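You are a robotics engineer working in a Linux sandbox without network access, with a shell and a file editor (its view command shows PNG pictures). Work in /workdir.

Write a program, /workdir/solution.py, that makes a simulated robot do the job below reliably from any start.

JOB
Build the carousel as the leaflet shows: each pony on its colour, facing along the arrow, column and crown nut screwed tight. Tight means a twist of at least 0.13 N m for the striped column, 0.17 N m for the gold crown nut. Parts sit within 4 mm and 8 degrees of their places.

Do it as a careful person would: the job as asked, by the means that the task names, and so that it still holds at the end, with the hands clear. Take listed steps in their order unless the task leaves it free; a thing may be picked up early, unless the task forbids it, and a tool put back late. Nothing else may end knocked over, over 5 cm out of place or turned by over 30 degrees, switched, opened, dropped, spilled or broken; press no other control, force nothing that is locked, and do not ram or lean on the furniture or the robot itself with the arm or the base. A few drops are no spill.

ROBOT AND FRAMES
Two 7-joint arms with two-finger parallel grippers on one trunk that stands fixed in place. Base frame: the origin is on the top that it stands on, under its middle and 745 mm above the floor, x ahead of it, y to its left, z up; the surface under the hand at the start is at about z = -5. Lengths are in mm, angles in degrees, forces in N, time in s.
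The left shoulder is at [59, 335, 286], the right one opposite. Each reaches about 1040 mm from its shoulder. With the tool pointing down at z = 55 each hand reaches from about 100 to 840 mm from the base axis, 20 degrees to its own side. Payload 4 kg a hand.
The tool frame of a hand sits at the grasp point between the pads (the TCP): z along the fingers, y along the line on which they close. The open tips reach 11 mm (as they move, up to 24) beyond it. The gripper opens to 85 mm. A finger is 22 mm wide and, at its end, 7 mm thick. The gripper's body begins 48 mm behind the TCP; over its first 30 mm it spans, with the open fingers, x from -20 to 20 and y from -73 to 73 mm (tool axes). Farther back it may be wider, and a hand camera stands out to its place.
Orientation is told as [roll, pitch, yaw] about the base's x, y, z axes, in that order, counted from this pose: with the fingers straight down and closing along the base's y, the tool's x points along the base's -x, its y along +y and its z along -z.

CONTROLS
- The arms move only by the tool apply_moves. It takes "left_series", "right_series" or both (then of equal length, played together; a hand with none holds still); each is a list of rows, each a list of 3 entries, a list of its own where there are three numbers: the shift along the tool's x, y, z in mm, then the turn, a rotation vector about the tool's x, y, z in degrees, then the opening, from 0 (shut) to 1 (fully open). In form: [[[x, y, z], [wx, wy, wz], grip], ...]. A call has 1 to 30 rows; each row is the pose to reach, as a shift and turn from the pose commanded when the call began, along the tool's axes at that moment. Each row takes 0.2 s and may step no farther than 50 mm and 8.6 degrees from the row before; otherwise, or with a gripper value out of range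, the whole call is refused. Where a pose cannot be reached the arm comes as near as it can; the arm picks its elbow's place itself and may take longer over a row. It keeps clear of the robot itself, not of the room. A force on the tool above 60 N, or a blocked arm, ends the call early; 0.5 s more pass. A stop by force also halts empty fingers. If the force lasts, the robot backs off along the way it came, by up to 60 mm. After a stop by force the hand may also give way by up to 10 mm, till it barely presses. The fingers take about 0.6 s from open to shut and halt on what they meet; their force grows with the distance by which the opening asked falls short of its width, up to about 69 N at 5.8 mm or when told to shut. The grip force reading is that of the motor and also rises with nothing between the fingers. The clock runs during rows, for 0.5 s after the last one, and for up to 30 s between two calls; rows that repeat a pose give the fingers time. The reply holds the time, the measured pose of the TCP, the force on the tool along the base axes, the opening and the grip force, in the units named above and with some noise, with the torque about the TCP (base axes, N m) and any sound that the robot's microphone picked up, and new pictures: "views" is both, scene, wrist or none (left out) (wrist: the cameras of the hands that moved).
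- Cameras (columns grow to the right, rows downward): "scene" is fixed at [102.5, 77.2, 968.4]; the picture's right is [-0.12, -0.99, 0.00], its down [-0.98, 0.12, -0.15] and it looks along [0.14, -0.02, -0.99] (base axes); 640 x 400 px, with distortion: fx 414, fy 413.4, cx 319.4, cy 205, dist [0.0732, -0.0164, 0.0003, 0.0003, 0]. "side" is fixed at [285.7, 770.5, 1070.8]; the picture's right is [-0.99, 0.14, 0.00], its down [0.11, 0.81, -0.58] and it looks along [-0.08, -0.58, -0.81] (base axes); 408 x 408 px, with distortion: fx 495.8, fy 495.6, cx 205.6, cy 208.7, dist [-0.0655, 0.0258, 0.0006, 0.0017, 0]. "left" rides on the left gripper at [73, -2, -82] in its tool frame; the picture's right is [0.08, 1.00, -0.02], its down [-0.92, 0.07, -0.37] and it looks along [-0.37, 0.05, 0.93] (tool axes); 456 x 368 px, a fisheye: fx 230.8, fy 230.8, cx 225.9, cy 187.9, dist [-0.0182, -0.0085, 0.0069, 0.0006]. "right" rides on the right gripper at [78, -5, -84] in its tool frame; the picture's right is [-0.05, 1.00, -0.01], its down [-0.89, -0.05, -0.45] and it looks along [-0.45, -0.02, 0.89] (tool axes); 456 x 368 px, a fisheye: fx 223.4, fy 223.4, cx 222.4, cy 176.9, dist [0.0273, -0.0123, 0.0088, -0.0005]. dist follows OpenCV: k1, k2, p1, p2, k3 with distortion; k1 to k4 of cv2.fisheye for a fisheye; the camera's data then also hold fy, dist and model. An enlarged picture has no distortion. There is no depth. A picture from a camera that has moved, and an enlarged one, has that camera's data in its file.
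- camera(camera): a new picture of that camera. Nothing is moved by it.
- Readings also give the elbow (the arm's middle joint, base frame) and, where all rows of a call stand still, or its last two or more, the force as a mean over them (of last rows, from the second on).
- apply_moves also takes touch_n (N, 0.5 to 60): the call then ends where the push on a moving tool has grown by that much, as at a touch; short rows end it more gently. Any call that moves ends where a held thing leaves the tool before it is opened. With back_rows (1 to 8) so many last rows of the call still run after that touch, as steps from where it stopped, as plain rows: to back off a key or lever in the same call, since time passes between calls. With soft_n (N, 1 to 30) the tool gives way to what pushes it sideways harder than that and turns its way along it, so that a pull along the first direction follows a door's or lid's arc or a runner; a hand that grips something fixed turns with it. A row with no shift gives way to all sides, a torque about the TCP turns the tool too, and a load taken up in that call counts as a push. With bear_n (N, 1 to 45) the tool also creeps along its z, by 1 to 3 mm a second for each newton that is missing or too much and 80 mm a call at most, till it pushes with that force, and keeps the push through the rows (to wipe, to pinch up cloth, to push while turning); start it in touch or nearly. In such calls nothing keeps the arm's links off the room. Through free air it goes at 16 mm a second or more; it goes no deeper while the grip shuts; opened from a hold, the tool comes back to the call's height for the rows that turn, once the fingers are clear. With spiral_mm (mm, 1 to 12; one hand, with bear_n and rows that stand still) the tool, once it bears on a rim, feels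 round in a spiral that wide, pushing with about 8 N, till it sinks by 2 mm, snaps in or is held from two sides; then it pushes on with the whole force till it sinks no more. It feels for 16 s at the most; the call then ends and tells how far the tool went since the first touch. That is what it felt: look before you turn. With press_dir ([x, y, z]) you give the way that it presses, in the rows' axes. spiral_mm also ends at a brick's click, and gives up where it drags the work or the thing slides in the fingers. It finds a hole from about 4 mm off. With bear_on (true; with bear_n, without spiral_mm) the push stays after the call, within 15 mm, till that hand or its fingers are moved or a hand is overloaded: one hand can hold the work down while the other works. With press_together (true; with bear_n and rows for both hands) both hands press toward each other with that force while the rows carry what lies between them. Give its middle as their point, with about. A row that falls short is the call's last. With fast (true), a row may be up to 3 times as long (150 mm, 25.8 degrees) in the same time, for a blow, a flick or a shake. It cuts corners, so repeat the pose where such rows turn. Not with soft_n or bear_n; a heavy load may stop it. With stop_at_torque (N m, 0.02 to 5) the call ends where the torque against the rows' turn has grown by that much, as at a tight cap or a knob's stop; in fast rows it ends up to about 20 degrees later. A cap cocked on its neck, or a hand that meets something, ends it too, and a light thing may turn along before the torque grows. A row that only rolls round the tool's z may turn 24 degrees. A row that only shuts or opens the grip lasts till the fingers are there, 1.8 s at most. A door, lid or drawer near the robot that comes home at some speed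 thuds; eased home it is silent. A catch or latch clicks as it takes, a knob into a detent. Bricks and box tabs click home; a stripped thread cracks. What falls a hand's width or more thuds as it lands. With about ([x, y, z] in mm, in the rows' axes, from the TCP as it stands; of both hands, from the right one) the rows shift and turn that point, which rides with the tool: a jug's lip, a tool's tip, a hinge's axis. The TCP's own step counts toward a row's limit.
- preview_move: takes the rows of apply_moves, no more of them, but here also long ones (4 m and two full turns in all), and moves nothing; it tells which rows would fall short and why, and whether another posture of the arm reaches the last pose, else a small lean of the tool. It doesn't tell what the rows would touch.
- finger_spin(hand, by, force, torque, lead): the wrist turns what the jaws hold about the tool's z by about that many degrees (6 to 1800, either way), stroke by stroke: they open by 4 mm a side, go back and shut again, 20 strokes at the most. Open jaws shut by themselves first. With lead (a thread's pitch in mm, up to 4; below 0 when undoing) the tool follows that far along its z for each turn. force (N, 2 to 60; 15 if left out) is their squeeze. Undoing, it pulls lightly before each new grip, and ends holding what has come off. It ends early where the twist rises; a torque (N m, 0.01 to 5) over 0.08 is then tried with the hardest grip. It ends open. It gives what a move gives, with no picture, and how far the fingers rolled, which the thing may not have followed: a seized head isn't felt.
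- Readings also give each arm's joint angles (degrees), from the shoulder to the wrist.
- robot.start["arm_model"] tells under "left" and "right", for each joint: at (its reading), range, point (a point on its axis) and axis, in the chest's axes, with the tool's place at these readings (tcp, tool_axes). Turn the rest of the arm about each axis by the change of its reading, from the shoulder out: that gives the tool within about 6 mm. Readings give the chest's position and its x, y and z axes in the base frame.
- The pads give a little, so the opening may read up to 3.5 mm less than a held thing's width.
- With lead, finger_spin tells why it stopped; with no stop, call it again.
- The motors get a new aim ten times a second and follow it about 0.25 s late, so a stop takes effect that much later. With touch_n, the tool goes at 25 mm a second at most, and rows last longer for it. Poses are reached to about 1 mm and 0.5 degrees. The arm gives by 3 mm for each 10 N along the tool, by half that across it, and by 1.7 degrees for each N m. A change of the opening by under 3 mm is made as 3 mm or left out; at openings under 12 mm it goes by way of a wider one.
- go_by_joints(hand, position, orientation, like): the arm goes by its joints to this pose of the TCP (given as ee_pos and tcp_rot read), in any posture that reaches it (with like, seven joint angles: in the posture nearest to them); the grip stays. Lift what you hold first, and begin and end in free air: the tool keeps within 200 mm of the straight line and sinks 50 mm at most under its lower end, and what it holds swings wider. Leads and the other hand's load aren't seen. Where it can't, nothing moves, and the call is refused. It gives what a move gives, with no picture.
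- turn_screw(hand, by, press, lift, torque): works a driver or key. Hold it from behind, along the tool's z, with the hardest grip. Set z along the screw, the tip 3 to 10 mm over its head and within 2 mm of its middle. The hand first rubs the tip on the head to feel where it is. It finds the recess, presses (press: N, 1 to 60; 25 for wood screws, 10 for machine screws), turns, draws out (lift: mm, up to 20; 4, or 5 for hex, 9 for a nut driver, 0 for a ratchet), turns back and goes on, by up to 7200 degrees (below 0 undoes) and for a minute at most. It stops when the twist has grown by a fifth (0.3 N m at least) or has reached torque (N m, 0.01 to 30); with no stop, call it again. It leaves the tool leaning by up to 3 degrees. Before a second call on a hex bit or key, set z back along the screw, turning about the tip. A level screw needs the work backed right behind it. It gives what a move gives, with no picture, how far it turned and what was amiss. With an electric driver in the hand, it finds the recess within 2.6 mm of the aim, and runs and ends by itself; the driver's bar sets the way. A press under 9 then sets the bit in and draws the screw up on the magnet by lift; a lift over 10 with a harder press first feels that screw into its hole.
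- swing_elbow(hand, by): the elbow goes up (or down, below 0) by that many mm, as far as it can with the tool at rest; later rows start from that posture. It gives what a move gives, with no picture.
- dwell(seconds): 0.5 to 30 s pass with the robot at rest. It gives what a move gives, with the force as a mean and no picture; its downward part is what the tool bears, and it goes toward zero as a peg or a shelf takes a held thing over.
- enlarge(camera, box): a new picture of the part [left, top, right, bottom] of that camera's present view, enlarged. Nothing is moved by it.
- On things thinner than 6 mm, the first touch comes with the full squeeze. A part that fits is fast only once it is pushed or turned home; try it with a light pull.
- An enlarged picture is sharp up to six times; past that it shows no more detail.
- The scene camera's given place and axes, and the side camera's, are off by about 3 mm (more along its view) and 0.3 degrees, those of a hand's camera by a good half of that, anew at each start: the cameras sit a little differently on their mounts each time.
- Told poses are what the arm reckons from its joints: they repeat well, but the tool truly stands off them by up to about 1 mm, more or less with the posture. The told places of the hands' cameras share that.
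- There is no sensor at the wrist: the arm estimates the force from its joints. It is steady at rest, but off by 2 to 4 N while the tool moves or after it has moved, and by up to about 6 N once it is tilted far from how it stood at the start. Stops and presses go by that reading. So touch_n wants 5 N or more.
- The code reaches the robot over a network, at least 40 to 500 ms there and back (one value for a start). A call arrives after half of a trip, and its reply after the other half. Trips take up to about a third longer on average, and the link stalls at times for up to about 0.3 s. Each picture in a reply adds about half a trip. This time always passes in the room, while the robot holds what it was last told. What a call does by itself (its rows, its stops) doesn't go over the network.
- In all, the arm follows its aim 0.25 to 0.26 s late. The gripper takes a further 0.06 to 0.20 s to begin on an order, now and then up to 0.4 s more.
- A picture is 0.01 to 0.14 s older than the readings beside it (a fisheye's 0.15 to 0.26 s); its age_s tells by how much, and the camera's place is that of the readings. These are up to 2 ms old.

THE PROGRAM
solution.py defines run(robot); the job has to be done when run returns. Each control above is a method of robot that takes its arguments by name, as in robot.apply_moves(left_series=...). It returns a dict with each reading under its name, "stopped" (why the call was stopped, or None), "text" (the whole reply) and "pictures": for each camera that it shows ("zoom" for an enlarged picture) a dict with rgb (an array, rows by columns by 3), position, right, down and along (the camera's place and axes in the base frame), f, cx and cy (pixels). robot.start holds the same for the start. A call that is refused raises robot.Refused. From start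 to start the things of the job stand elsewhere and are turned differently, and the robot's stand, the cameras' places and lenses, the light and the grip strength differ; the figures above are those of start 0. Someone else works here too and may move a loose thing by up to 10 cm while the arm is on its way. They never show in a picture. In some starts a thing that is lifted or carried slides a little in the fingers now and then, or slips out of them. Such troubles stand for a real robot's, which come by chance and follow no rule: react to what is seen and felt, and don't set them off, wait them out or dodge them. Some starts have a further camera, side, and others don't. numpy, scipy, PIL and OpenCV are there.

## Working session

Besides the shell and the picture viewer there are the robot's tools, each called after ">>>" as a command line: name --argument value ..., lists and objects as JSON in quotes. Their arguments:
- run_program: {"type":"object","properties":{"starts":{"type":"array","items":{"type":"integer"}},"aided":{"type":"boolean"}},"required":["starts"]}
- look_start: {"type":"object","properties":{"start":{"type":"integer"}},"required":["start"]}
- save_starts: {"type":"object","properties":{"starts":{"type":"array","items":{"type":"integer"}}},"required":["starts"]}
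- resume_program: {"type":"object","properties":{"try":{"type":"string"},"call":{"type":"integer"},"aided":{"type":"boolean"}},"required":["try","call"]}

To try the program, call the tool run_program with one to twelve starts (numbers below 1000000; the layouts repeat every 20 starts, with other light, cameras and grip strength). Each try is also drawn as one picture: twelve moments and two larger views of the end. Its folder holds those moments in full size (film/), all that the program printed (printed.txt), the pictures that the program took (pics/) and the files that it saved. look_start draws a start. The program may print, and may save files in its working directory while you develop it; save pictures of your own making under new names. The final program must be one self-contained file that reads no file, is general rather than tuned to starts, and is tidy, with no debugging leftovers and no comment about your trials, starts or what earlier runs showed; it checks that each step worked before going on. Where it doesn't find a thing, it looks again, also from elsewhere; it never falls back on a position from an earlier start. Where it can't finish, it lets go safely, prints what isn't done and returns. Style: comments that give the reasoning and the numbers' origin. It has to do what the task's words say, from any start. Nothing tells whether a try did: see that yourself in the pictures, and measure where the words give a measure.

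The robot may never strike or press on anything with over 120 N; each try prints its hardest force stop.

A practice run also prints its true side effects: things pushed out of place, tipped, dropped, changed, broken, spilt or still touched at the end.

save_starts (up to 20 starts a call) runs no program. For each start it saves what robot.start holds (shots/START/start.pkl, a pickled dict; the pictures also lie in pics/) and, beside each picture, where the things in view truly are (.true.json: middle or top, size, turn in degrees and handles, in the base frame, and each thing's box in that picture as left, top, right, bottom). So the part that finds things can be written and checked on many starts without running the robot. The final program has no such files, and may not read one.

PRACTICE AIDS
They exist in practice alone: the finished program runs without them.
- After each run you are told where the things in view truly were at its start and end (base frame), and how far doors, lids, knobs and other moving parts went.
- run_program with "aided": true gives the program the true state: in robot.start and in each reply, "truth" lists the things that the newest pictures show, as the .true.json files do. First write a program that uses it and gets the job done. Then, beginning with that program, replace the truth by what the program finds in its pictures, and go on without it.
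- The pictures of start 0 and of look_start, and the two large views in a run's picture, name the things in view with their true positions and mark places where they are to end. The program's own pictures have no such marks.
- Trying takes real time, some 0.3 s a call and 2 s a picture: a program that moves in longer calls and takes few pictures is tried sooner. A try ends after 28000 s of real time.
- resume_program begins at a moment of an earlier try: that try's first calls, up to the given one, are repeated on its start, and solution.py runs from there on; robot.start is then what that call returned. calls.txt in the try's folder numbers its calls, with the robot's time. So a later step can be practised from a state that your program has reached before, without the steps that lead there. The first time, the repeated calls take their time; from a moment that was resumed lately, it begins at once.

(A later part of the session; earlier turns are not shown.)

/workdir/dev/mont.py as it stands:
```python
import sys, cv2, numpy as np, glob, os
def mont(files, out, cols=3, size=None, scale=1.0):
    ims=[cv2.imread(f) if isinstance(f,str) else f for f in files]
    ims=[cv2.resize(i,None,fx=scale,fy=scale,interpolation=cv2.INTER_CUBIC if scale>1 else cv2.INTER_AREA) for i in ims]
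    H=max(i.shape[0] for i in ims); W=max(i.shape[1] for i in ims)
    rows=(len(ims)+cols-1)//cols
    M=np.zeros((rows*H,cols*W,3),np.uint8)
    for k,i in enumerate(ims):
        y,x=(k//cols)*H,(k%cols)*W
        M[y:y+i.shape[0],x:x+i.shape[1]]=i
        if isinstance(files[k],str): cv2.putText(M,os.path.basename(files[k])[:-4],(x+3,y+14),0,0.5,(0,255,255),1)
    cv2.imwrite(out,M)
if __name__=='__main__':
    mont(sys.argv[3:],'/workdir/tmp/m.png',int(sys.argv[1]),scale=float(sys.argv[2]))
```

```bash
cd /workdir; for s in 40 41 42 43 44 45 46 47 48 49 50 51; do echo "== $s"; grep -E '!!|TESTDROP|halted|built ' runs/022_start$s/log.txt | cut -c1-130 | sed 's/  */ /g' | head -40; done
```

```text
== 40
[ 71 127.2] TESTDROP column 0.07
[ 87 147.3] !! the column slid in the fingers
[ 367 485.9] TESTDROP teal pony 0.27
[ 372 492.1] !! the teal pony slipped out of the fingers
[ 397 552.6] !! no hand gets at the teal pony
[ 411 582.5] !! no hand gets at the teal pony
[ 425 613.2] !! no hand gets at the teal pony
[ 439 644.0] !! no hand gets at the teal pony
[ 453 674.8] !! no hand gets at the teal pony
[ 467 705.4] !! no hand gets at the teal pony
[ 481 735.8] !! no hand gets at the teal pony
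[ 495 766.3] !! no hand gets at the teal pony
[ 509 796.8] !! no hand gets at the teal pony
[ 523 827.3] !! no hand gets at the teal pony
[ 537 858.0] !! no hand gets at the teal pony
[ 545 875.6] halted
[ 545 875.6] built 1 tries 16 cpu 76 pics 89
== 41
[ 76 152.2] TESTDROP column 0.00
[ 92 172.2] !! the column slid in the fingers
[ 295 467.7] TESTDROP purple pony 0.00
[ 300 473.9] !! the purple pony slipped out of the fingers
[ 357 579.5] TESTDROP pink pony 0.91
[ 362 585.4] !! the pink pony slipped out of the fingers
[ 482 825.3] TESTDROP yellow pony 0.00
[ 487 831.4] !! the yellow pony slipped out of the fingers
[ 796 1291.0] built 8 tries 23 cpu 69 pics 106
== 42
[ 78 161.2] TESTDROP column 0.68
[ 96 188.3] !! the column slid in the fingers
[ 258 469.6] TESTDROP teal pony 0.79
[ 263 476.8] !! the teal pony slipped out of the fingers
[ 451 844.2] TESTDROP purple pony 0.00
[ 456 851.7] !! the purple pony slipped out of the fingers
[ 586 1135.0] TESTDROP pink pony 0.58
[ 591 1142.3] !! the pink pony slipped out of the fingers
[ 756 1424.2] !! no clear way for the left hand
[ 802 1546.1] !! it found no way there; nothing moved
[1615 2709.2] !! the pink pony does not go down
[1740 3000.1] TESTDROP yellow pony 0.21
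[1745 3007.7] !! the yellow pony slipped out of the fingers
[1799 3149.7] !! the yellow pony is not where it was
[2176 3711.7] !! the yellow pony does not go down
[2271 3900.9] TESTDROP nut 0.22
[2276 3909.0] !! the nut slipped out of the fingers
[2528 4332.8] built 8 tries 38 cpu 162 pics 187
== 43
[ 72 165.9] !! it found no way there; nothing moved
[ 141 337.0] TESTDROP column 0.98
[ 159 364.4] !! the column slid in the fingers
[ 313 612.3] TESTDROP teal pony 0.72
[ 318 619.4] !! the teal pony slipped out of the fingers
[ 407 909.5] !! the teal pony is not to be found
[ 494 1193.7] !! the teal pony is not to be found
[ 581 1471.9] !! the teal pony is not to be found
[ 668 1747.9] !! the teal pony is not to be found
[ 755 2018.1] !! the teal pony is not to be found
[ 842 2295.7] !! the teal pony is not to be found
[ 929 2574.1] !! the teal pony is not to be found
[1016 2847.9] !! the teal pony is not to be found
[1103 3116.2] !! the teal pony is not to be found
[1190 3395.9] !! the teal pony is not to be found
[1277 3675.2] !! the teal pony is not to be found
[1283 3687.8] halted
[1283 3687.8] built 1 tries 16 cpu 1041 pics 330
== 44
[ 39 101.3] !! it found no way there; nothing moved
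[ 84 220.8] !! no clear way for the right hand
[ 118 296.6] TESTDROP column 0.00
[ 138 326.8] !! the column slid in the fingers
[ 295 614.5] TESTDROP teal pony 0.89
[ 300 621.9] !! the teal pony slipped out of the fingers
[ 372 796.7] !! stopped (right hand): the force on the tool passed its limit at 78 N (the readings are from after the stop); the 
[ 431 937.1] TESTDROP purple pony 0.18
[ 436 944.5] !! the purple pony slipped out of the fingers
[ 763 1568.8] !! the purple pony slipped out of the fingers
[ 788 1621.5] !! it found no way there; nothing moved
[ 811 1665.7] !! it found no way there; nothing moved
[ 833 1711.1] !! it found no way there; nothing moved
[ 857 1757.5] !! it found no way there; nothing moved
[ 879 1802.8] !! it found no way there; nothing moved
[ 902 1846.2] !! it found no way there; nothing moved
[ 924 1887.8] !! it found no way there; nothing moved
[ 946 1933.0] !! it found no way there; nothing moved
[ 953 1947.1] halted
[ 953 1947.1] built 2 tries 22 cpu 128 pics 130
== 45
[ 95 182.2] TESTDROP column 0.92
[ 100 189.1] !! the column slipped out of the fingers
[ 414 649.6] TESTDROP teal pony 0.33
[ 419 655.5] !! the teal pony slipped out of the fingers
[ 588 952.9] TESTDROP purple pony 0.00
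[ 593 958.7] !! the purple pony slipped out of the fingers
[ 649 1062.6] TESTDROP pink pony 0.42
[ 654 1068.7] !! the pink pony slipped out of the fingers
[ 783 1278.1] TESTDROP yellow pony 0.31
[ 788 1284.2] !! the yellow pony slipped out of the fingers
[ 929 1524.3] TESTDROP canopy 0.54
[ 934 1531.0] !! the canopy slipped out of the fingers
[ 996 1661.1] TESTDROP nut 0.28
[1001 1668.7] !! the nut slipped out of the fingers
[1029 1718.9] !! the nut is not where it was
[1254 2047.8] !! no hand gets at the pennant
[1283 2101.8] !! the fingers missed the pennant
[1310 2168.0] !! the pennant is not where it was
[1337 2225.6] !! no hand gets at the pennant
[1355 2267.2] !! no hand gets at the pennant
[1373 2308.1] !! no hand gets at the pennant
[1391 2348.0] !! no hand gets at the pennant
[1409 2388.4] !! no hand gets at the pennant
[1427 2427.4] !! no hand gets at the pennant
[1445 2466.8] !! no hand gets at the pennant
[1463 2506.4] !! no hand gets at the pennant
[1481 2545.0] !! no hand gets at the pennant
[1493 2569.4] halted
[1493 2569.4] built 7 tries 45 cpu 243 pics 242
== 46
[ 307 543.2] TESTDROP teal pony 0.28
[ 312 551.2] !! the teal pony slipped out of the fingers
[ 436 830.2] TESTDROP purple pony 0.16
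[ 441 837.6] !! the purple pony slipped out of the fingers
[ 567 1100.7] TESTDROP yellow pony 0.00
[ 572 1108.1] !! the yellow pony slipped out of the fingers
[ 631 1236.2] TESTDROP canopy 0.42
[ 636 1244.9] !! the canopy slipped out of the fingers
[ 660 1298.0] !! the canopy slipped out of the fingers
[1114 2035.0] !! the fingers missed the pennant
[1215 2245.5] built 8 tries 27 cpu 130 pics 135
== 47
[ 231 435.2] TESTDROP teal pony 0.52
[ 236 443.1] !! the teal pony slipped out of the fingers
[ 475 862.0] TESTDROP purple pony 0.00
[ 480 870.0] !! the purple pony slipped out of the fingers
[ 569 1056.3] TESTDROP yellow pony 0.15
[ 574 1064.2] !! the yellow pony slipped out of the fingers
[ 923 1761.9] built 8 tries 22 cpu 112 pics 112
== 48
[ 329 481.1] TESTDROP teal pony 0.17
[ 334 487.4] !! the teal pony slipped out of the fingers
[ 536 896.2] !! the pink pony slipped out of the fingers
[ 661 1152.0] TESTDROP yellow pony 0.91
[ 666 1158.2] !! the yellow pony slipped out of the fingers
[ 754 1400.6] !! the yellow pony is not to be found
[ 840 1614.9] !! the yellow pony is not to be found
[ 928 1870.0] !! the yellow pony is not to be found
[1015 2121.3] !! the yellow pony is not to be found
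[1108 2388.3] !! the yellow pony is not to be found
[1195 2636.1] !! the yellow pony is not to be found
[1282 2878.6] !! the yellow pony is not to be found
[1369 3131.9] !! the yellow pony is not to be found
[1456 3383.8] !! the yellow pony is not to be found
[1543 3636.2] !! the yellow pony is not to be found
[1630 3891.6] !! the yellow pony is not to be found
[1636 3906.5] halted
[1636 3906.5] built 4 tries 28 cpu 930 pics 379
== 49
[ 274 416.9] TESTDROP purple pony 0.13
[ 279 422.7] !! the purple pony slipped out of the fingers
[ 439 723.6] TESTDROP canopy 0.14
[ 444 730.4] !! the canopy slipped out of the fingers
[ 764 1204.4] !! the nut is not to be found
[ 847 1364.4] !! the nut is not to be found
[ 936 1539.6] !! the nut is not to be found
[1022 1693.9] !! the nut is not to be found
[1110 1867.7] !! the nut is not to be found
[1199 2041.1] !! the nut is not to be found
[1286 2207.1] !! the nut is not to be found
[1366 2344.9] !! the nut is not to be found
[1446 2479.9] !! the nut is not to be found
[1526 2617.2] !! the nut is not to be found
[1538 2644.6] halted
[1538 2644.6] built 6 tries 28 cpu 300 pics 375
== 50
[ 351 589.2] TESTDROP teal pony 0.93
[ 356 596.1] !! the teal pony slipped out of the fingers
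[ 584 951.2] TESTDROP purple pony 0.49
[ 589 958.0] !! the purple pony slipped out of the fingers
[ 652 1090.9] TESTDROP pink pony 0.00
[ 657 1097.6] !! the pink pony slipped out of the fingers
[ 725 1247.5] TESTDROP yellow pony 0.36
[ 730 1254.2] !! the yellow pony slipped out of the fingers
[1161 2002.2] !! no hand can look there
[1173 2023.8] !! no hand can look there
[1185 2048.3] !! no hand can look there
[1197 2072.9] !! no hand can look there
[1209 2097.5] !! no hand can look there
[1221 2121.9] !! no hand can look there
[1233 2146.2] !! no hand can look there
[1245 2170.7] !! no hand can look there
[1257 2195.3] !! no hand can look there
[1269 2220.1] !! no hand can look there
[1281 2244.7] !! no hand can look there
[1293 2269.4] halted
[1293 2269.4] built 6 tries 32 cpu 150 pics 185
== 51
[ 282 425.7] TESTDROP teal pony 0.88
[ 287 431.9] !! the teal pony slipped out of the fingers
[ 350 540.6] !! stopped in row 2 (right hand): the force on the tool changed by as much as was asked; the commanded pose now lies
[ 387 610.2] !! stopped in row 2 (right hand): the force on the tool changed by as much as was asked; the commanded pose now lies
[ 524 893.1] TESTDROP purple pony 0.87
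[ 529 899.7] !! the purple pony slipped out of the fingers
[ 695 1212.8] !! no clear way for the right hand
[ 756 1328.6] TESTDROP yellow pony 0.01
[ 761 1334.8] !! the yellow pony slipped out of the fingers
[ 829 1473.4] TESTDROP canopy 0.29
[ 834 1480.6] !! the canopy slipped out of the fingers
[1665 2516.2] !! nothing bears the pennant
[1901 2814.6] !! the pennant does not go down
[2138 3120.6] !! the pennant does not go down
[2372 3427.0] !! the pennant does not go down
[2446 3549.5] built 8 tries 33 cpu 150 pics 182
```

```bash
cd /workdir; cat dev/lg.sh; W=200 dev/lg.sh 22 49 640 720 | grep -v bear_n | tail -70
```

```text
#!/bin/bash
# lg.sh RUN START FROMCALL TOCALL [grep -E pattern] [exclude]
awk -v a=$3 -v b=$4 '{n=substr($0,2,4)+0} n>=a && n<=b' /workdir/runs/$(printf %03d $1)_start$2/log.txt | grep -E "${5:-.}" | grep -vE "${6:-bear_n|set_fingers|measure board|measure ->|measure [a-z ]*$|changed by as much|withdraw|release|grasp|left \[ ?-?[01]\.[0-9]* +-?[01]\.[0-9]* +-?[01]\.[0-9]* *\]}" | sed 's/  */ /g; s/\[ /[/g; s/ \]/]/g; s/^\[\([0-9]*\) [0-9.]*\]/\1/; s/slide {.*} left/sl/; s/moved \[[^]]*\] //; s/ age 0//' | uniq | cut -c1-${W:-170}
676 screw -> {'column'}
684 fit#139 measure canopy m=0.59 [290.3 64.1 96.8] yaw -122.4 lean 0.2 | err [1.2 0.1 -0.7] yaw 180 tilt 0
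684 spot -> canopy m=0.71 [289.9 64.5 97.6] yaw 57.6 lean 0.1| err [0.9 0.5 0.1] yaw -0 tilt 0
684 fit#140 measure canopy m=0.59 [290.3 64.1 96.8] yaw 57.6 lean 0.3 | err [1.2 0.1 -0.7] yaw -0 tilt 0
684 spot -> canopy m=0.72 [290. 63.5 97.7] yaw 57.6 lean 0.1| err [1. -0.5 0.2] yaw -0 tilt 0
684 fit#141 measure canopy m=0.59 [290.3 64.1 96.8] yaw 57.6 lean 0.3 | err [1.2 0.1 -0.7] yaw -0 tilt 0
684 fit#142 measure canopy m=0.59 [290.3 64.1 96.8] yaw 177.6 lean 0.2 | err [1.2 0.1 -0.7] yaw 120 tilt 0
684 fit#143 measure canopy m=0.59 [290.3 64.1 96.8] yaw -122.4 lean 0.2 | err [1.2 0.1 -0.7] yaw 180 tilt 0
684 fit#144 measure canopy m=0.59 [290.3 64.1 96.8] yaw -2.3 lean 0.2 | err [1.2 0.1 -0.7] yaw -60 tilt 0
684 fit#145 measure canopy m=0.59 [290.3 64.1 96.8] yaw -62.3 lean 0.2 | err [1.2 0.1 -0.7] yaw -120 tilt 0
686 swing -> right [166.7 12.3 146.] yaw 167.5 lean 161.8 q [42. 42. -51. 98. 28. 74. 65.] like [42. 42. -51. 98. 28. 75. 65.]
687 swing -> right [171.3 95.7 161.3] yaw 135.3 lean 179.9 q [73. 27. -3. 100. 2. 53. 58.] like [75. 27. 0. 101. -0. 53. 60.]
692 fit#147 measure platform m=0.72 [290.4 64.1 20.6] yaw -121.8 lean 0.7 | err [0.4 -0.9 1.5] yaw 0 tilt 0
692 advance nut
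698 fit#149 measure nut m=0.53 [290.9 63.4 141.4] yaw 113.3 lean 1.1 | err [0.8 -0.4 -1.6] yaw -25 tilt 0
698 spot -> nut m=0.67 [290.4 53.3 125.] yaw 0.1 lean 3.4| err [0.6 -9.8 -18.] yaw -138 tilt 0
698 fit#150 measure nut m=0.54 [290.8 63.2 141.6] yaw 0.5 lean 1.4 | err [0.7 -0.4 -1.4] yaw -137 tilt 0
698 spot -> nut m=0.65 [300.2 61.9 125.8] yaw -0.9 lean 3.4| err [9.5 -1.5 -17.2] yaw -139 tilt 0
698 fit#151 measure nut m=0.54 [290.9 63.2 141.6] yaw 0.0 lean 1.4 | err [0.7 -0.4 -1.4] yaw -138 tilt 0
700 spot -> nut m=0.27 [285.5 225.8 17.] yaw 119.6 lean 115.7| err [8. 168.9 -149.] yaw -18 tilt 0
701 swing -> right [402.7 -328.1 322.3] yaw 82.7 lean 179.9 q [-0. 5. -0. 98. 0. 76. 83.] like [-1. 5. -2. 98. 0. 77. 82.]
702 swing -> right [200.4 -572.2 380.4] yaw 30.0 lean 179.9 q [-52. -5. 7. 98. 1. 87. 89.] like [-60. -5. 0. 98. -0. 87. 90.]
708 spot -> nut m=0.26 [228.3 268.1 161.4] yaw 119.9 lean 115.4| err [-49.1 211.3 -4.5] yaw -18 tilt 0
709 swing -> left [391. 341.9 321.3] yaw -37.7 lean 179.6 q [-3. 3. -1. 100. 0. 76. 40.] like [1. 3. 3. 100. 0. 76. 40.]
710 swing -> left [270.9 24.1 255.9] yaw -45.0 lean 179.7 q [54. 12. -2. 103. 1. 65. -11.] like [55. 12. -0. 103. 0. 65. -10.]
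712 spot -> nut m=0.25 [357.6 295.2 10.] yaw -31.5 lean 89.8| err [59.2 217.5 -148.9] yaw -169 tilt 0
715 spot -> nut m=0.34 [128.2 109.6 15.6] yaw -149.9 lean 114.5| err [-169.1 58.2 -150.1] yaw 72 tilt 0
716 swing -> left [300.7 -123.1 255.6] yaw -45.1 lean 179.8 q [62. 30. -0. 76. 0. 74. -17.] like [62. 30. -0. 76. 0. 74. -17.]
718 spot -> nut m=0.12 [198.5 -88.2 159.9] yaw -135.9 lean 114.6| err [-101.7 -141.7 -5.8] yaw 86 tilt 0
719 swing -> left [241. 171.7 256.] yaw -45.1 lean 179.9 q [44. -6. 3. 122. 0. 64. 4.] like [41. -6. 0. 122. 0. 64. 4.]
```

```bash
cd /workdir; W=200 dev/lg.sh 22 50 1130 1175 | grep -v bear_n | tail -50
```

```text
1131 spot -> nut m=0.60 [112.5 183.1 22.1] yaw 146.9 lean 117.2| err [-191.4 98.3 -152.4] yaw 179 tilt 0
1132 swing -> left [195.1 210.1 157.8] yaw -45.2 lean 179.9 q [37. -3. -4. 143. -0. 41. 5.] like [42. -3. 0. 143. 0. 41. 3.]
1137 fit#199 measure nut m=0.12 [114.2 192.2 32.5] yaw 148.3 lean 119.8 | err [-190.3 107.3 -142.6] yaw -180 tilt 0
1137 spot -> nut m=0.14 [175.5 192.9 16.9] yaw -58.9 lean 90.2| err [-150.6 87.4 -150.2] yaw -27 tilt 0
1137 spot -> nut m=0.23 [101.1 257.4 16.8] yaw 16.3 lean 90.2| err [-206.3 144.7 -150.3] yaw 48 tilt 0
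1138 swing -> left [266.1 201.7 257.2] yaw -44.8 lean 179.9 q [31. -6. -0. 122. 0. 64. 13.] like [32. -5. -0. 122. 0. 64. 13.]
1140 spot -> nut m=0.40 [-72.1 196.1 22.] yaw -1.4 lean 114.4| err [-384.5 84.1 -151.8] yaw 31 tilt 0
1141 swing -> left [329.4 -92.8 257.1] yaw -44.9 lean 180.0 q [57. 28. -1. 78. 0. 74. -13.] like [57. 28. 0. 78. 0. 73. -12.]
1143 spot -> nut m=0.39 [95.7 -27.5 24.] yaw -13.4 lean 115.4| err [-219.7 -139. -150.1] yaw 19 tilt 0
1144 swing -> left [412.7 233.5 256.5] yaw -44.8 lean 179.9 q [16. 11. 2. 104. -1. 65. 30.] like [15. 11. 0. 104. 0. 65. 30.]
1146 spot -> nut m=0.36 [385.9 456.5 16.9] yaw -60.7 lean 89.3| err [59.5 351.4 -149.9] yaw -29 tilt 0
1147 swing -> left [476. -60.5 255.7] yaw -44.9 lean 179.9 q [43. 38. -1. 61. 0. 81. 2.] like [43. 38. 0. 61. 0. 81. 2.]
1149 spot -> nut m=0.58 [195.1 48.4 16.7] yaw -179.0 lean 89.4| err [-117.2 -32.1 -150.1] yaw -147 tilt 0
1150 swing -> left [181.9 8.7 108.5] yaw -0.0 lean 179.8 q [70. 22. 1. 122. -0. 35. -68.] like [69. 23. -0. 122. -0. 35. -69.]
1155 fit#200 measure nut m=0.13 [185.4 58.5 9.7] yaw 179.6 lean 88.3 | err [-126.5 -22.1 -156.8] yaw -148 tilt 0
1155 spot -> nut m=0.29 [239.3 63. 39.] yaw 117.1 lean 87.7| err [-58.1 -26.5 -127.4] yaw 149 tilt 0
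1155 spot -> nut m=0.18 [176.5 98.1 17.6] yaw 34.1 lean 90.7| err [-126.3 -12.5 -149.6] yaw 66 tilt 0
1156 swing -> left [161.6 55.8 256.8] yaw -0.1 lean 179.8 q [66. 2. -3. 115. 0. 64. -70.] like [70. 2. -0. 115. -0. 63. -70.]
1158 spot -> nut m=0.37 [83.3 -8.6 16.4] yaw -164.0 lean 90.6| err [-233.3 -89.8 -150.8] yaw -132 tilt 0
1159 swing -> left [119.4 169.9 256.5] yaw -45.2 lean 179.9 q [69. -16. -0. 130. -0. 67. -24.] like [70. -16. 0. 129. -0. 67. -25.]
1161 spot -> nut m=0.54 [137.6 404.4 22.6] yaw 88.3 lean 115.7| err [-159.6 306.8 -151.5] yaw 120 tilt 0
1161 !! no hand can look there
1162 swing -> left [265.9 61.5 228.6] yaw -45.1 lean 179.8 q [51. 10. -2. 112. 0. 59. -7.] like [53. 9. -0. 112. 0. 59. -8.]
1167 fit#201 measure canopy m=0.77 [312.3 97.8 104.3] yaw -105.9 lean 0.1 | err [0.3 0.8 0.3] yaw 0 tilt 0
1168 swing -> left [418.5 161.2 166.] yaw -0.1 lean 179.9 q [25. 22. -0. 108. 0. 50. -25.] like [25. 22. 0. 108. -0. 50. -25.]
1173 fit#203 measure platform m=0.67 [311.7 97.8 26.2] yaw -105.7 lean 0.8 | err [-0.3 0.8 2.] yaw 0 tilt 0
1173 advance nut
1173 !! no hand can look there
```

```bash
cd /workdir; grep -n 'screw ->' runs/022_start50/log.txt; W=200 dev/lg.sh 22 50 1040 1110 | grep -v bear_n | head -50; python3 dev/fm.py 22:49 2 1 149 >/dev/null; cat dev/fm.py
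```

```text
306:[ 313  514.1]  screw -> set()
1155:[1072 1842.2]  screw -> {'column'}
1072 screw -> {'column'}
1080 fit#187 measure canopy m=0.76 [313.4 95.2 104.2] yaw -106.0 lean 0.3 | err [1.3 -1.7 0.3] yaw 0 tilt 0
1082 swing -> right [347.2 141.1 211.1] yaw 114.0 lean 169.8 q [43. 51. -40. 56. 28. 92. 38.] like [43. 51. -40. 56. 28. 92. 38.]
1083 swing -> right [376. 194.4 257.3] yaw 89.9 lean 179.8 q [58. 45. -1. 47. 1. 87. 31.] like [59. 45. 0. 48. -0. 87. 31.]
1089 fit#189 measure platform m=0.63 [312.1 95.3 26.4] yaw -105.6 lean 1.1 | err [0.1 -1.8 2.2] yaw 0 tilt 0
1089 advance nut
1090 swing -> right [254. 77.7 311.7] yaw 90.0 lean 179.9 q [63. 20. -2. 81. 1. 79. 25.] like [65. 20. -0. 81. -0. 79. 25.]
1095 fit#191 measure nut m=0.51 [311.9 94.9 149.2] yaw -63.3 lean 0.2 | err [-0.1 -2.1 -1.3] yaw -31 tilt 0
1095 spot -> nut m=0.00 
1095 spot -> nut m=0.54 [312.5 95.2 151.8] yaw -1.0 lean 0.9| err [0.7 -1.6 1.3] yaw 31 tilt 0
1095 fit#192 measure nut m=0.51 [311.8 94.7 149.4] yaw 1.3 lean 0.4 | err [-0.1 -2.2 -1.2] yaw 33 tilt 0
1097 spot -> nut m=0.47 [539.7 -196.2 18.] yaw -90.2 lean 90.5| err [211.2 -293.2 -149.1] yaw -58 tilt 0
1098 swing -> right [499. -83.6 110.3] yaw 135.0 lean 179.9 q [27. 38. -3. 91. 3. 51. 104.] like [29. 38. 0. 91. 0. 51. 106.]
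1103 fit#193 measure nut m=0.15 [537.2 -185.6 28.7] yaw -85.0 lean 92.3 | err [208.8 -284. -139.] yaw -53 tilt 0
1103 spot -> nut m=0.21 [530.8 -206. 18.] yaw -119.2 lean 90.4| err [204.4 -294.9 -149.1] yaw -87 tilt 0
1103 spot -> nut m=0.46 [472.7 -219.5 16.8] yaw 135.5 lean 90.2| err [172.2 -304.8 -150.3] yaw 167 tilt 0
1103 fit#194 measure nut m=0.23 [474.6 -220.6 14.5] yaw 135.8 lean 90.0 | err [174. -305.8 -152.5] yaw 168 tilt 0
1105 swing -> right [199.5 -572.1 380.2] yaw 30.2 lean 179.9 q [-54. -5. 5. 98. 0. 87. 90.] like [-60. -5. 0. 98. 0. 87. 90.]
# fm.py RUN:start cols scale fitnumbers... (n or n_i)  -> tmp/m.png ; several RUN:start groups allowed as tokens with ':'
import sys,glob; sys.path.insert(0,'/workdir/dev')
from mont import mont
fs=[]; cols,scale=int(sys.argv[2]),float(sys.argv[3])
for a in [sys.argv[1]]+sys.argv[4:]:
    if ':' in a: r,s=a.split(':'); d=f'/workdir/runs/{int(r):03d}_start{s}'; continue
    n,_,i=a.partition('_'); fs+=sorted(glob.glob(f'{d}/f{int(n):03d}_{i or "*"}.jpg'))
import cv2
mont([cv2.imread(f) for f in fs],'/workdir/tmp/m.png',cols,scale=scale)
```

```bash
cd /workdir; python3 dev/fm.py 22:49 4 0.6 149 22:50 191
```

```text
(no output)
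```

View /workdir/tmp/m.png

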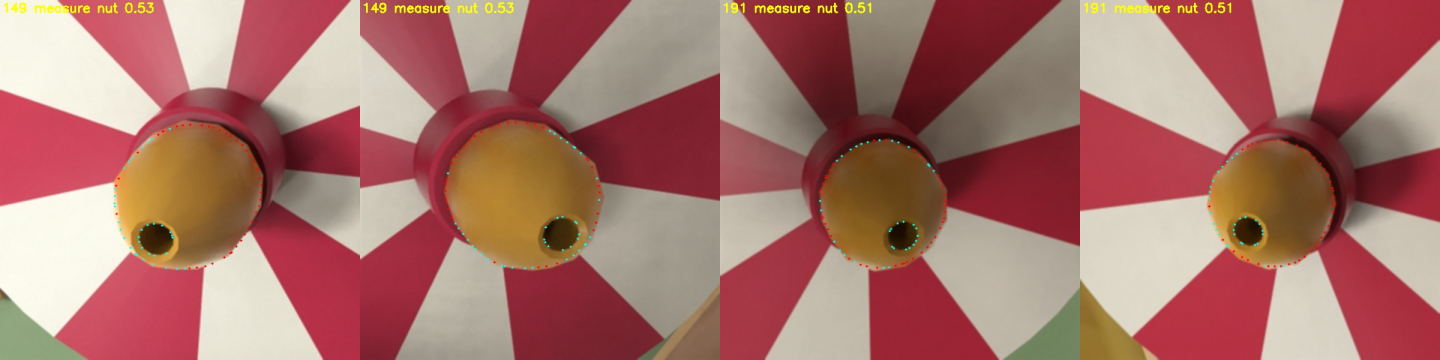

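```bash
cd /workdir; grep -E 'fit#149 ' runs/022_start49/log.txt; grep -E 'fit#191 ' runs/022_start50/log.txt; grep -hE 'measure nut' runs/02[12]_start*/log.txt | awk '{print}' | grep -E 'tilt 0' | grep -E '1[3-5][0-9]\.[0-9]* *\] yaw' | sed 's/  */ /g' | cut -c1-140 | head -50
```

```text
[ 698 1073.7]   fit#149 measure nut m=0.53 moved [ 0.1  0.  -0. ] [290.9  63.4 141.4] yaw 113.3 lean 1.1 | err [ 0.8 -0.4 -1.6] yaw -25 tilt 0 age 0
[1095 1887.2]   fit#191 measure nut m=0.51 moved [0.  0.  0.1] [311.9  94.9 149.2] yaw -63.3 lean 0.2 | err [-0.1 -2.1 -1.3] yaw -31 tilt 0 age 0
[ 634 1040.0] fit#96 measure nut m=0.59 moved [-0. 0. -0.1] [ 400.4 -148.4 153.6] yaw 69.2 lean 0.7 | err [-1.6 -0.2 -2.1] yaw -92 tilt 0 ag
[ 634 1040.0] fit#97 measure nut m=0.59 moved [ 0. -0. 0.1] [ 400.6 -148.5 153.7] yaw 1.8 lean 1.0 | err [-1.5 -0.2 -1.9] yaw -159 tilt 0 ag
[ 634 1040.0] fit#98 measure nut m=0.58 moved [-0. 0. -0.1] [ 400.4 -148.5 153.5] yaw -2.0 lean 0.9 | err [-1.6 -0.2 -2.2] yaw -163 tilt 0 a
[ 949 1430.8] fit#103 measure nut m=0.65 moved [-0.1 -0. -0.2] [ 401.3 -148.8 146.9] yaw -7.7 lean 0.2 | err [-0.7 -0.7 -2.8] yaw 131 tilt 0
[1552 2059.7] fit#122 measure nut m=0.54 moved [-0.1 0. -0.1] [283.4 84.4 141.6] yaw -3.8 lean 0.4 | err [-0.6 0.3 -1.4] yaw 129 tilt 0 age 
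[1552 2059.7] fit#123 measure nut m=0.54 moved [ 0. -0. 0.1] [283.5 84.3 141.7] yaw 6.3 lean 0.2 | err [-0.6 0.3 -1.3] yaw 139 tilt 0 age 0
[1552 2059.7] fit#124 measure nut m=0.54 moved [ 0.1 -0. 0.2] [283.6 84.3 141.8] yaw 3.0 lean 0.4 | err [-0.5 0.3 -1.3] yaw 136 tilt 0 age 0
[ 703 1124.4] fit#101 measure nut m=0.47 moved [-0.1 0. 0.1] [313.3 -3. 146.1] yaw -0.4 lean 0.3 | err [-0.6 0.9 -2.3] yaw -156 tilt 0 age 0
[ 703 1124.4] fit#102 measure nut m=0.42 moved [0.2 0.1 0.3] [314.3 -2.8 146.3] yaw -5.0 lean 1.8 | err [-0.2 1. -2. ] yaw -161 tilt 0 age 0
[ 703 1124.4] fit#103 measure nut m=0.46 moved [-0.2 -0.1 -0.2] [313.4 -3. 146.1] yaw -3.5 lean 0.3 | err [-0.6 0.9 -2.2] yaw -159 tilt 0 ag
[ 635 1147.9] fit#94 measure nut m=0.52 moved [-0. 0.1 0.1] [293.9 -55.8 146.6] yaw -141.9 lean 0.6 | err [-0. 0. -2.2] yaw -140 tilt 0 age 
[ 635 1147.9] fit#95 measure nut m=0.53 moved [ 0. 0.1 -0.2] [293.8 -55.7 146.5] yaw 4.4 lean 0.8 | err [-0.1 0. -2.3] yaw 6 tilt 0 age 0
[ 635 1147.9] fit#96 measure nut m=0.54 moved [-0. -0.1 -0.1] [293.8 -55.9 146.5] yaw 6.0 lean 0.7 | err [-0.1 -0. -2.3] yaw 8 tilt 0 age 0
[1098 1600.8] fit#139 measure nut m=0.46 moved [ 0.1 0.2 -0.1] [287.6 53.6 141.8] yaw -21.0 lean 0.6 | err [ 0.5 -0.5 -1.1] yaw -28 tilt 0 a
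[1098 1600.8] fit#140 measure nut m=0.46 moved [ 0. -0. -0.2] [287.5 53.3 141.8] yaw -2.8 lean 0.1 | err [ 0.5 -0.7 -1.2] yaw -10 tilt 0 age
[1098 1600.8] fit#141 measure nut m=0.46 moved [-0. -0.2 -0.1] [287.4 53.1 141.8] yaw -3.1 lean 0.6 | err [ 0.4 -0.8 -1.1] yaw -10 tilt 0 ag
[1058 1730.0] fit#132 measure nut m=0.51 moved [-0.1 -0. 0.1] [311.5 107.2 149.7] yaw 3.5 lean 0.2 | err [ 0.5 0.2 -0.9] yaw -124 tilt 0 age
[1058 1730.0] fit#133 measure nut m=0.50 moved [-0. 0. 0.1] [311.7 107.2 149.8] yaw -1.0 lean 0.3 | err [ 0.6 0.2 -0.8] yaw -128 tilt 0 age 
[1058 1730.0] fit#134 measure nut m=0.50 moved [ 0. 0. -0.] [311.6 107.2 149.6] yaw -1.5 lean 0.2 | err [ 0.6 0.2 -1. ] yaw -128 tilt 0 age 
[ 949 1475.6] fit#119 measure nut m=0.39 moved [-0. 0.1 0. ] [301.1 -78.1 149.4] yaw -48.4 lean 2.6 | err [ 1.4 -0.1 -1. ] yaw -137 tilt 0 a
[ 949 1475.6] fit#120 measure nut m=0.39 moved [ 0.1 0. -0.1] [301.2 -78. 149.3] yaw -0.4 lean 2.6 | err [ 1.4 -0.1 -1. ] yaw -89 tilt 0 age
[ 949 1475.6] fit#121 measure nut m=0.38 moved [-0.1 0.1 0.1] [301.1 -78.1 149.4] yaw 3.9 lean 2.6 | err [ 1.4 -0.2 -0.9] yaw -85 tilt 0 age
[ 972 1518.6] fit#122 measure nut m=0.13 moved [ 0. -0.1 -0. ] [ 68.6 -123.4 25.3] yaw 147.6 lean 93.1 | err [-221.5 -31.3 -142.6] yaw 59 ti
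[ 989 1564.6] fit#126 measure nut m=0.23 moved [-0.1 0.1 0.4] [325.1 255.7 15.3] yaw 178.9 lean 92.1 | err [ 26.4 350.4 -152.3] yaw 90 tilt 
[ 989 1564.6] fit#127 measure nut m=0.26 moved [ 0.5 -0.1 0.3] [246.8 281.6 36.7] yaw 50.2 lean 116.7 | err [ -40.7 350.2 -137.8] yaw -39 ti
[1003 1603.5] fit#128 measure nut m=0.36 moved [0.3 0. 0.6] [74.8 14.6 -7. ] yaw 4.1 lean 6.6 | err [-223.7 94.4 -157.4] yaw -85 tilt 0 age 
[1003 1603.5] fit#129 measure nut m=0.19 moved [-1.2 0.7 0. ] [85. 50. 27.2] yaw 15.3 lean 90.0 | err [-209.5 111.9 -139.8] yaw -74 tilt 0 a
[1003 1603.5] fit#130 measure nut m=0.28 moved [ 0.1 -1.6 -0.6] [96. 14. 27.4] yaw -12.7 lean 87.4 | err [-206.7 75.7 -138.9] yaw -102 tilt 
[1105 1792.7] fit#142 measure nut m=0.18 moved [-0.1 -0.5 0.6] [294.6 267.3 7.7] yaw -93.6 lean 91.4 | err [ -21. 346.4 -159.7] yaw 177 tilt
[1105 1792.7] fit#143 measure nut m=0.19 moved [-0.5 0. -0.2] [260.3 268.9 7.7] yaw 87.2 lean 90.1 | err [ -22. 346.1 -159.3] yaw -2 tilt 0 
[1105 1792.7] fit#144 measure nut m=0.16 moved [ 0.9 0.2 -0.4] [317.9 260. 24.7] yaw 96.4 lean 112.6 | err [ 34.2 339.6 -148.7] yaw 7 tilt 0
[1119 1822.8] fit#147 measure nut m=0.19 moved [-0.5 0.4 0.2] [ 308. -416. 17.2] yaw -126.1 lean 85.2 | err [ -4.5 -328.1 -148.4] yaw 145 ti
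[1147 1867.2] fit#152 measure nut m=0.22 moved [0.1 0. 0.1] [ 274.5 -404.7 23.1] yaw 74.8 lean 116.6 | err [ -10.1 -330.7 -151.4] yaw -14 ti
[1184 1916.1] fit#153 measure nut m=0.21 moved [-0.9 -0.5 -0.9] [ 327. -415.1 0. ] yaw -5.3 lean 2.0 | err [ 28.6 -337.2 -150.3] yaw -94 til
[1184 1916.1] fit#154 measure nut m=0.27 moved [-0.3 -1.1 -1.3] [ 353.7 -404.8 20.1] yaw -62.7 lean 117.7 | err [ 41.3 -333.1 -154.7] yaw -1
[1201 1945.8] fit#156 measure nut m=0.17 moved [-0.1 0.2 -0. ] [34. 89.6 13.7] yaw 26.0 lean 91.8 | err [-257.7 152.6 -153.8] yaw -63 tilt 0
[1201 1945.8] fit#157 measure nut m=0.13 moved [0.4 0.4 0.2] [-59.2 60.8 15.4] yaw 63.0 lean 92.0 | err [-343.3 131.2 -152.1] yaw -26 tilt 0
[1235 2012.3] fit#161 measure nut m=0.14 moved [ 0.5 -1. 1.6] [43.5 69.8 28.4] yaw 28.4 lean 92.5 | err [-247.5 133.1 -139.3] yaw -61 tilt 0
[1263 2064.4] fit#166 measure nut m=0.11 moved [-0.4 0.6 -1.4] [ 58.1 243.1 23.5] yaw -85.2 lean 116.5 | err [-255.8 319.7 -151. ] yaw -174 
[1274 2079.6] fit#168 measure nut m=0.16 moved [-0.5 1.8 -2.7] [395. 268.2 32.2] yaw -0.9 lean 91.5 | err [ 95.8 329.5 -135.3] yaw -90 tilt 
[1274 2079.6] fit#169 measure nut m=0.16 moved [0.1 0.1 0.4] [378.3 254.1 26. ] yaw 89.7 lean 110.9 | err [ 94.9 332.1 -147. ] yaw 1 tilt 0 
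[1296 2122.3] fit#171 measure nut m=0.28 moved [ 0.1 -0.3 0.2] [176.5 90.5 12.7] yaw 149.2 lean 90.0 | err [-113.9 182.8 -154.3] yaw 60 tilt
[1296 2122.3] fit#172 measure nut m=0.18 moved [ 0.4 0.5 -0.6] [191.4 115. 29.6] yaw -41.9 lean 116.5 | err [-117.4 181.7 -144.8] yaw -131 t
[1330 2185.3] fit#175 measure nut m=0.23 moved [0.3 0.1 1.3] [181.3 123.8 23.5] yaw 156.0 lean 115.2 | err [-111.4 215.6 -150.6] yaw 67 tilt
[1330 2185.3] fit#176 measure nut m=0.25 moved [-0.1 0.1 -0.2] [178.4 92.9 21.2] yaw 148.7 lean 93.8 | err [-112. 185.1 -146.9] yaw 60 tilt 
[1330 2185.3] fit#177 measure nut m=0.29 moved [0.2 0.9 0.4] [200.1 113.5 21.2] yaw -92.7 lean 74.6 | err [-115. 192.3 -141.3] yaw 178 tilt 
[1350 2216.9] fit#179 measure nut m=0.13 moved [0.2 0. 0. ] [ 78.1 238.8 16. ] yaw 126.3 lean 89.1 | err [-207.4 326.7 -150.8] yaw 37 tilt 0
[1385 2280.4] fit#183 measure nut m=0.21 moved [ 0.5 -0. -0.1] [ 322.1 -409.3 32. ] yaw -125.5 lean 85.6 | err [ 9.6 -321.6 -133.7] yaw 145 
[1402 2305.8] fit#184 measure nut m=0.16 moved [-1.5 0.4 0.6] [ 301.2 -411.6 24.4] yaw -114.3 lean 108.5 | err [ -12.3 -327.2 -147.9] yaw 15
[ 760 1042.4] fit#105 measure nut m=0.43 moved [ 0. -0. 0.] [334.5 -28.2 153.4] yaw -7.6 lean 2.7 | err [ 0.8 -0.7 -0.9] yaw 114 tilt 0 age 
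```

```bash
cd /workdir; cat dev/endv.py dev/why.py; python3 dev/endv.py 22 40:teal:397 43:teal:407 48:yellow:754 44:purple:788 45:pennant:1254 45:pennant:1337
```

```text
# endv.py RUN start:name[:call] ... last close view that shows the true thing
exec(open('/workdir/dev/lib.py').read())
KEY = {"nut": "crown nut", "column": "striped column", "canopy": "striped canopy", "pennant": "blue pennant","platform":"carousel platform"}
ims=[]
for a in sys.argv[2:]:
    s,n,*c=a.split(':'); D=dump(int(sys.argv[1]),int(s))['views']; key=KEY.get(n,n+' carousel pony')
    for k in sorted(D,reverse=True):
        if c and k>int(c[0]): continue
        p=D[k]; t=next((t for t in p['truth'] or [] if key in t['name']),None)
        if t and p['side']:
            v=dview(p); C=np.array(t['centre'])
            if v.shows(C[None])[0] and not v.hands[0].hides(v.eye,C[None])[0]:
                u=v.pixels(C); r=70/v.grain(C); M=np.array([[200/r,0,200-u[0]*200/r],[0,200/r,200-u[1]*200/r]])
                im=cv2.warpAffine(v.rgb[:,:,::-1].clip(0,255).astype(np.uint8),M,(400,400),flags=cv2.INTER_CUBIC); cv2.putText(im,f"{a} @{k} tilt {t['tilt']}",(3,18),0,.6,(0,255,255),2); ims.append(im); break
while len(ims)%3: ims.append(ims[0]*0)
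cv2.imwrite('/workdir/tmp/m.png',np.vstack([np.hstack(ims[i:i+3]) for i in range(0,len(ims),3)]))
exec(open('/workdir/dev/lib.py').read())
import collections
def why(j,name,top=14):
    th=j.thing(name); b=j.thing('board')
    print('ends on board',b.to_own(th.to_base(np.array([[0,0,0],[0,0,th.shape.high[2]],[th.shape.high[0],0,39]]))).round(), 'world', th.middle.round())
    H=j.holds(th,True)
    C=collections.Counter()
    for grip,hold in H:
        P=th.pose@hold; ps=[shift(z=r)@P for r in (1,20,45,80)]; r=[]
        if all(max(a.chain.posture(p)[1] for p in ps[::3])==math.inf for a in j.arms): r.append('ik')
        op=round(grip.width+grip.gape)
        for o in j.others(name):
            for nm,sh,l in (('body',gripper_shape(op,4),3),('fing',gripper_shape(op,0,4),.5)):
                if min(Thing('h',sh,p).clearance([o],15) for p in ps)<=l: r.append(nm+':'+(o.name if len(o.shape.pieces)>5 or o.name!='board' else 'surr'))
        C[(grip.height,tuple(r))]+=1
    for k,v in sorted(C.items(),key=lambda e:(len(e[0][1]),e[0][0]))[:top]: print(k,v)
if __name__=='__main__':
    run,s,name=int(sys.argv[1]),int(sys.argv[2]),sys.argv[3]
    S=dump(run,s)['states']; ks=[k for k in S if k!='start']; k=int(sys.argv[4]) if len(sys.argv)>4 else ks[-1]
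    j=fakejob(s%20,S[k]); j.wary=False; why(j,name)
```

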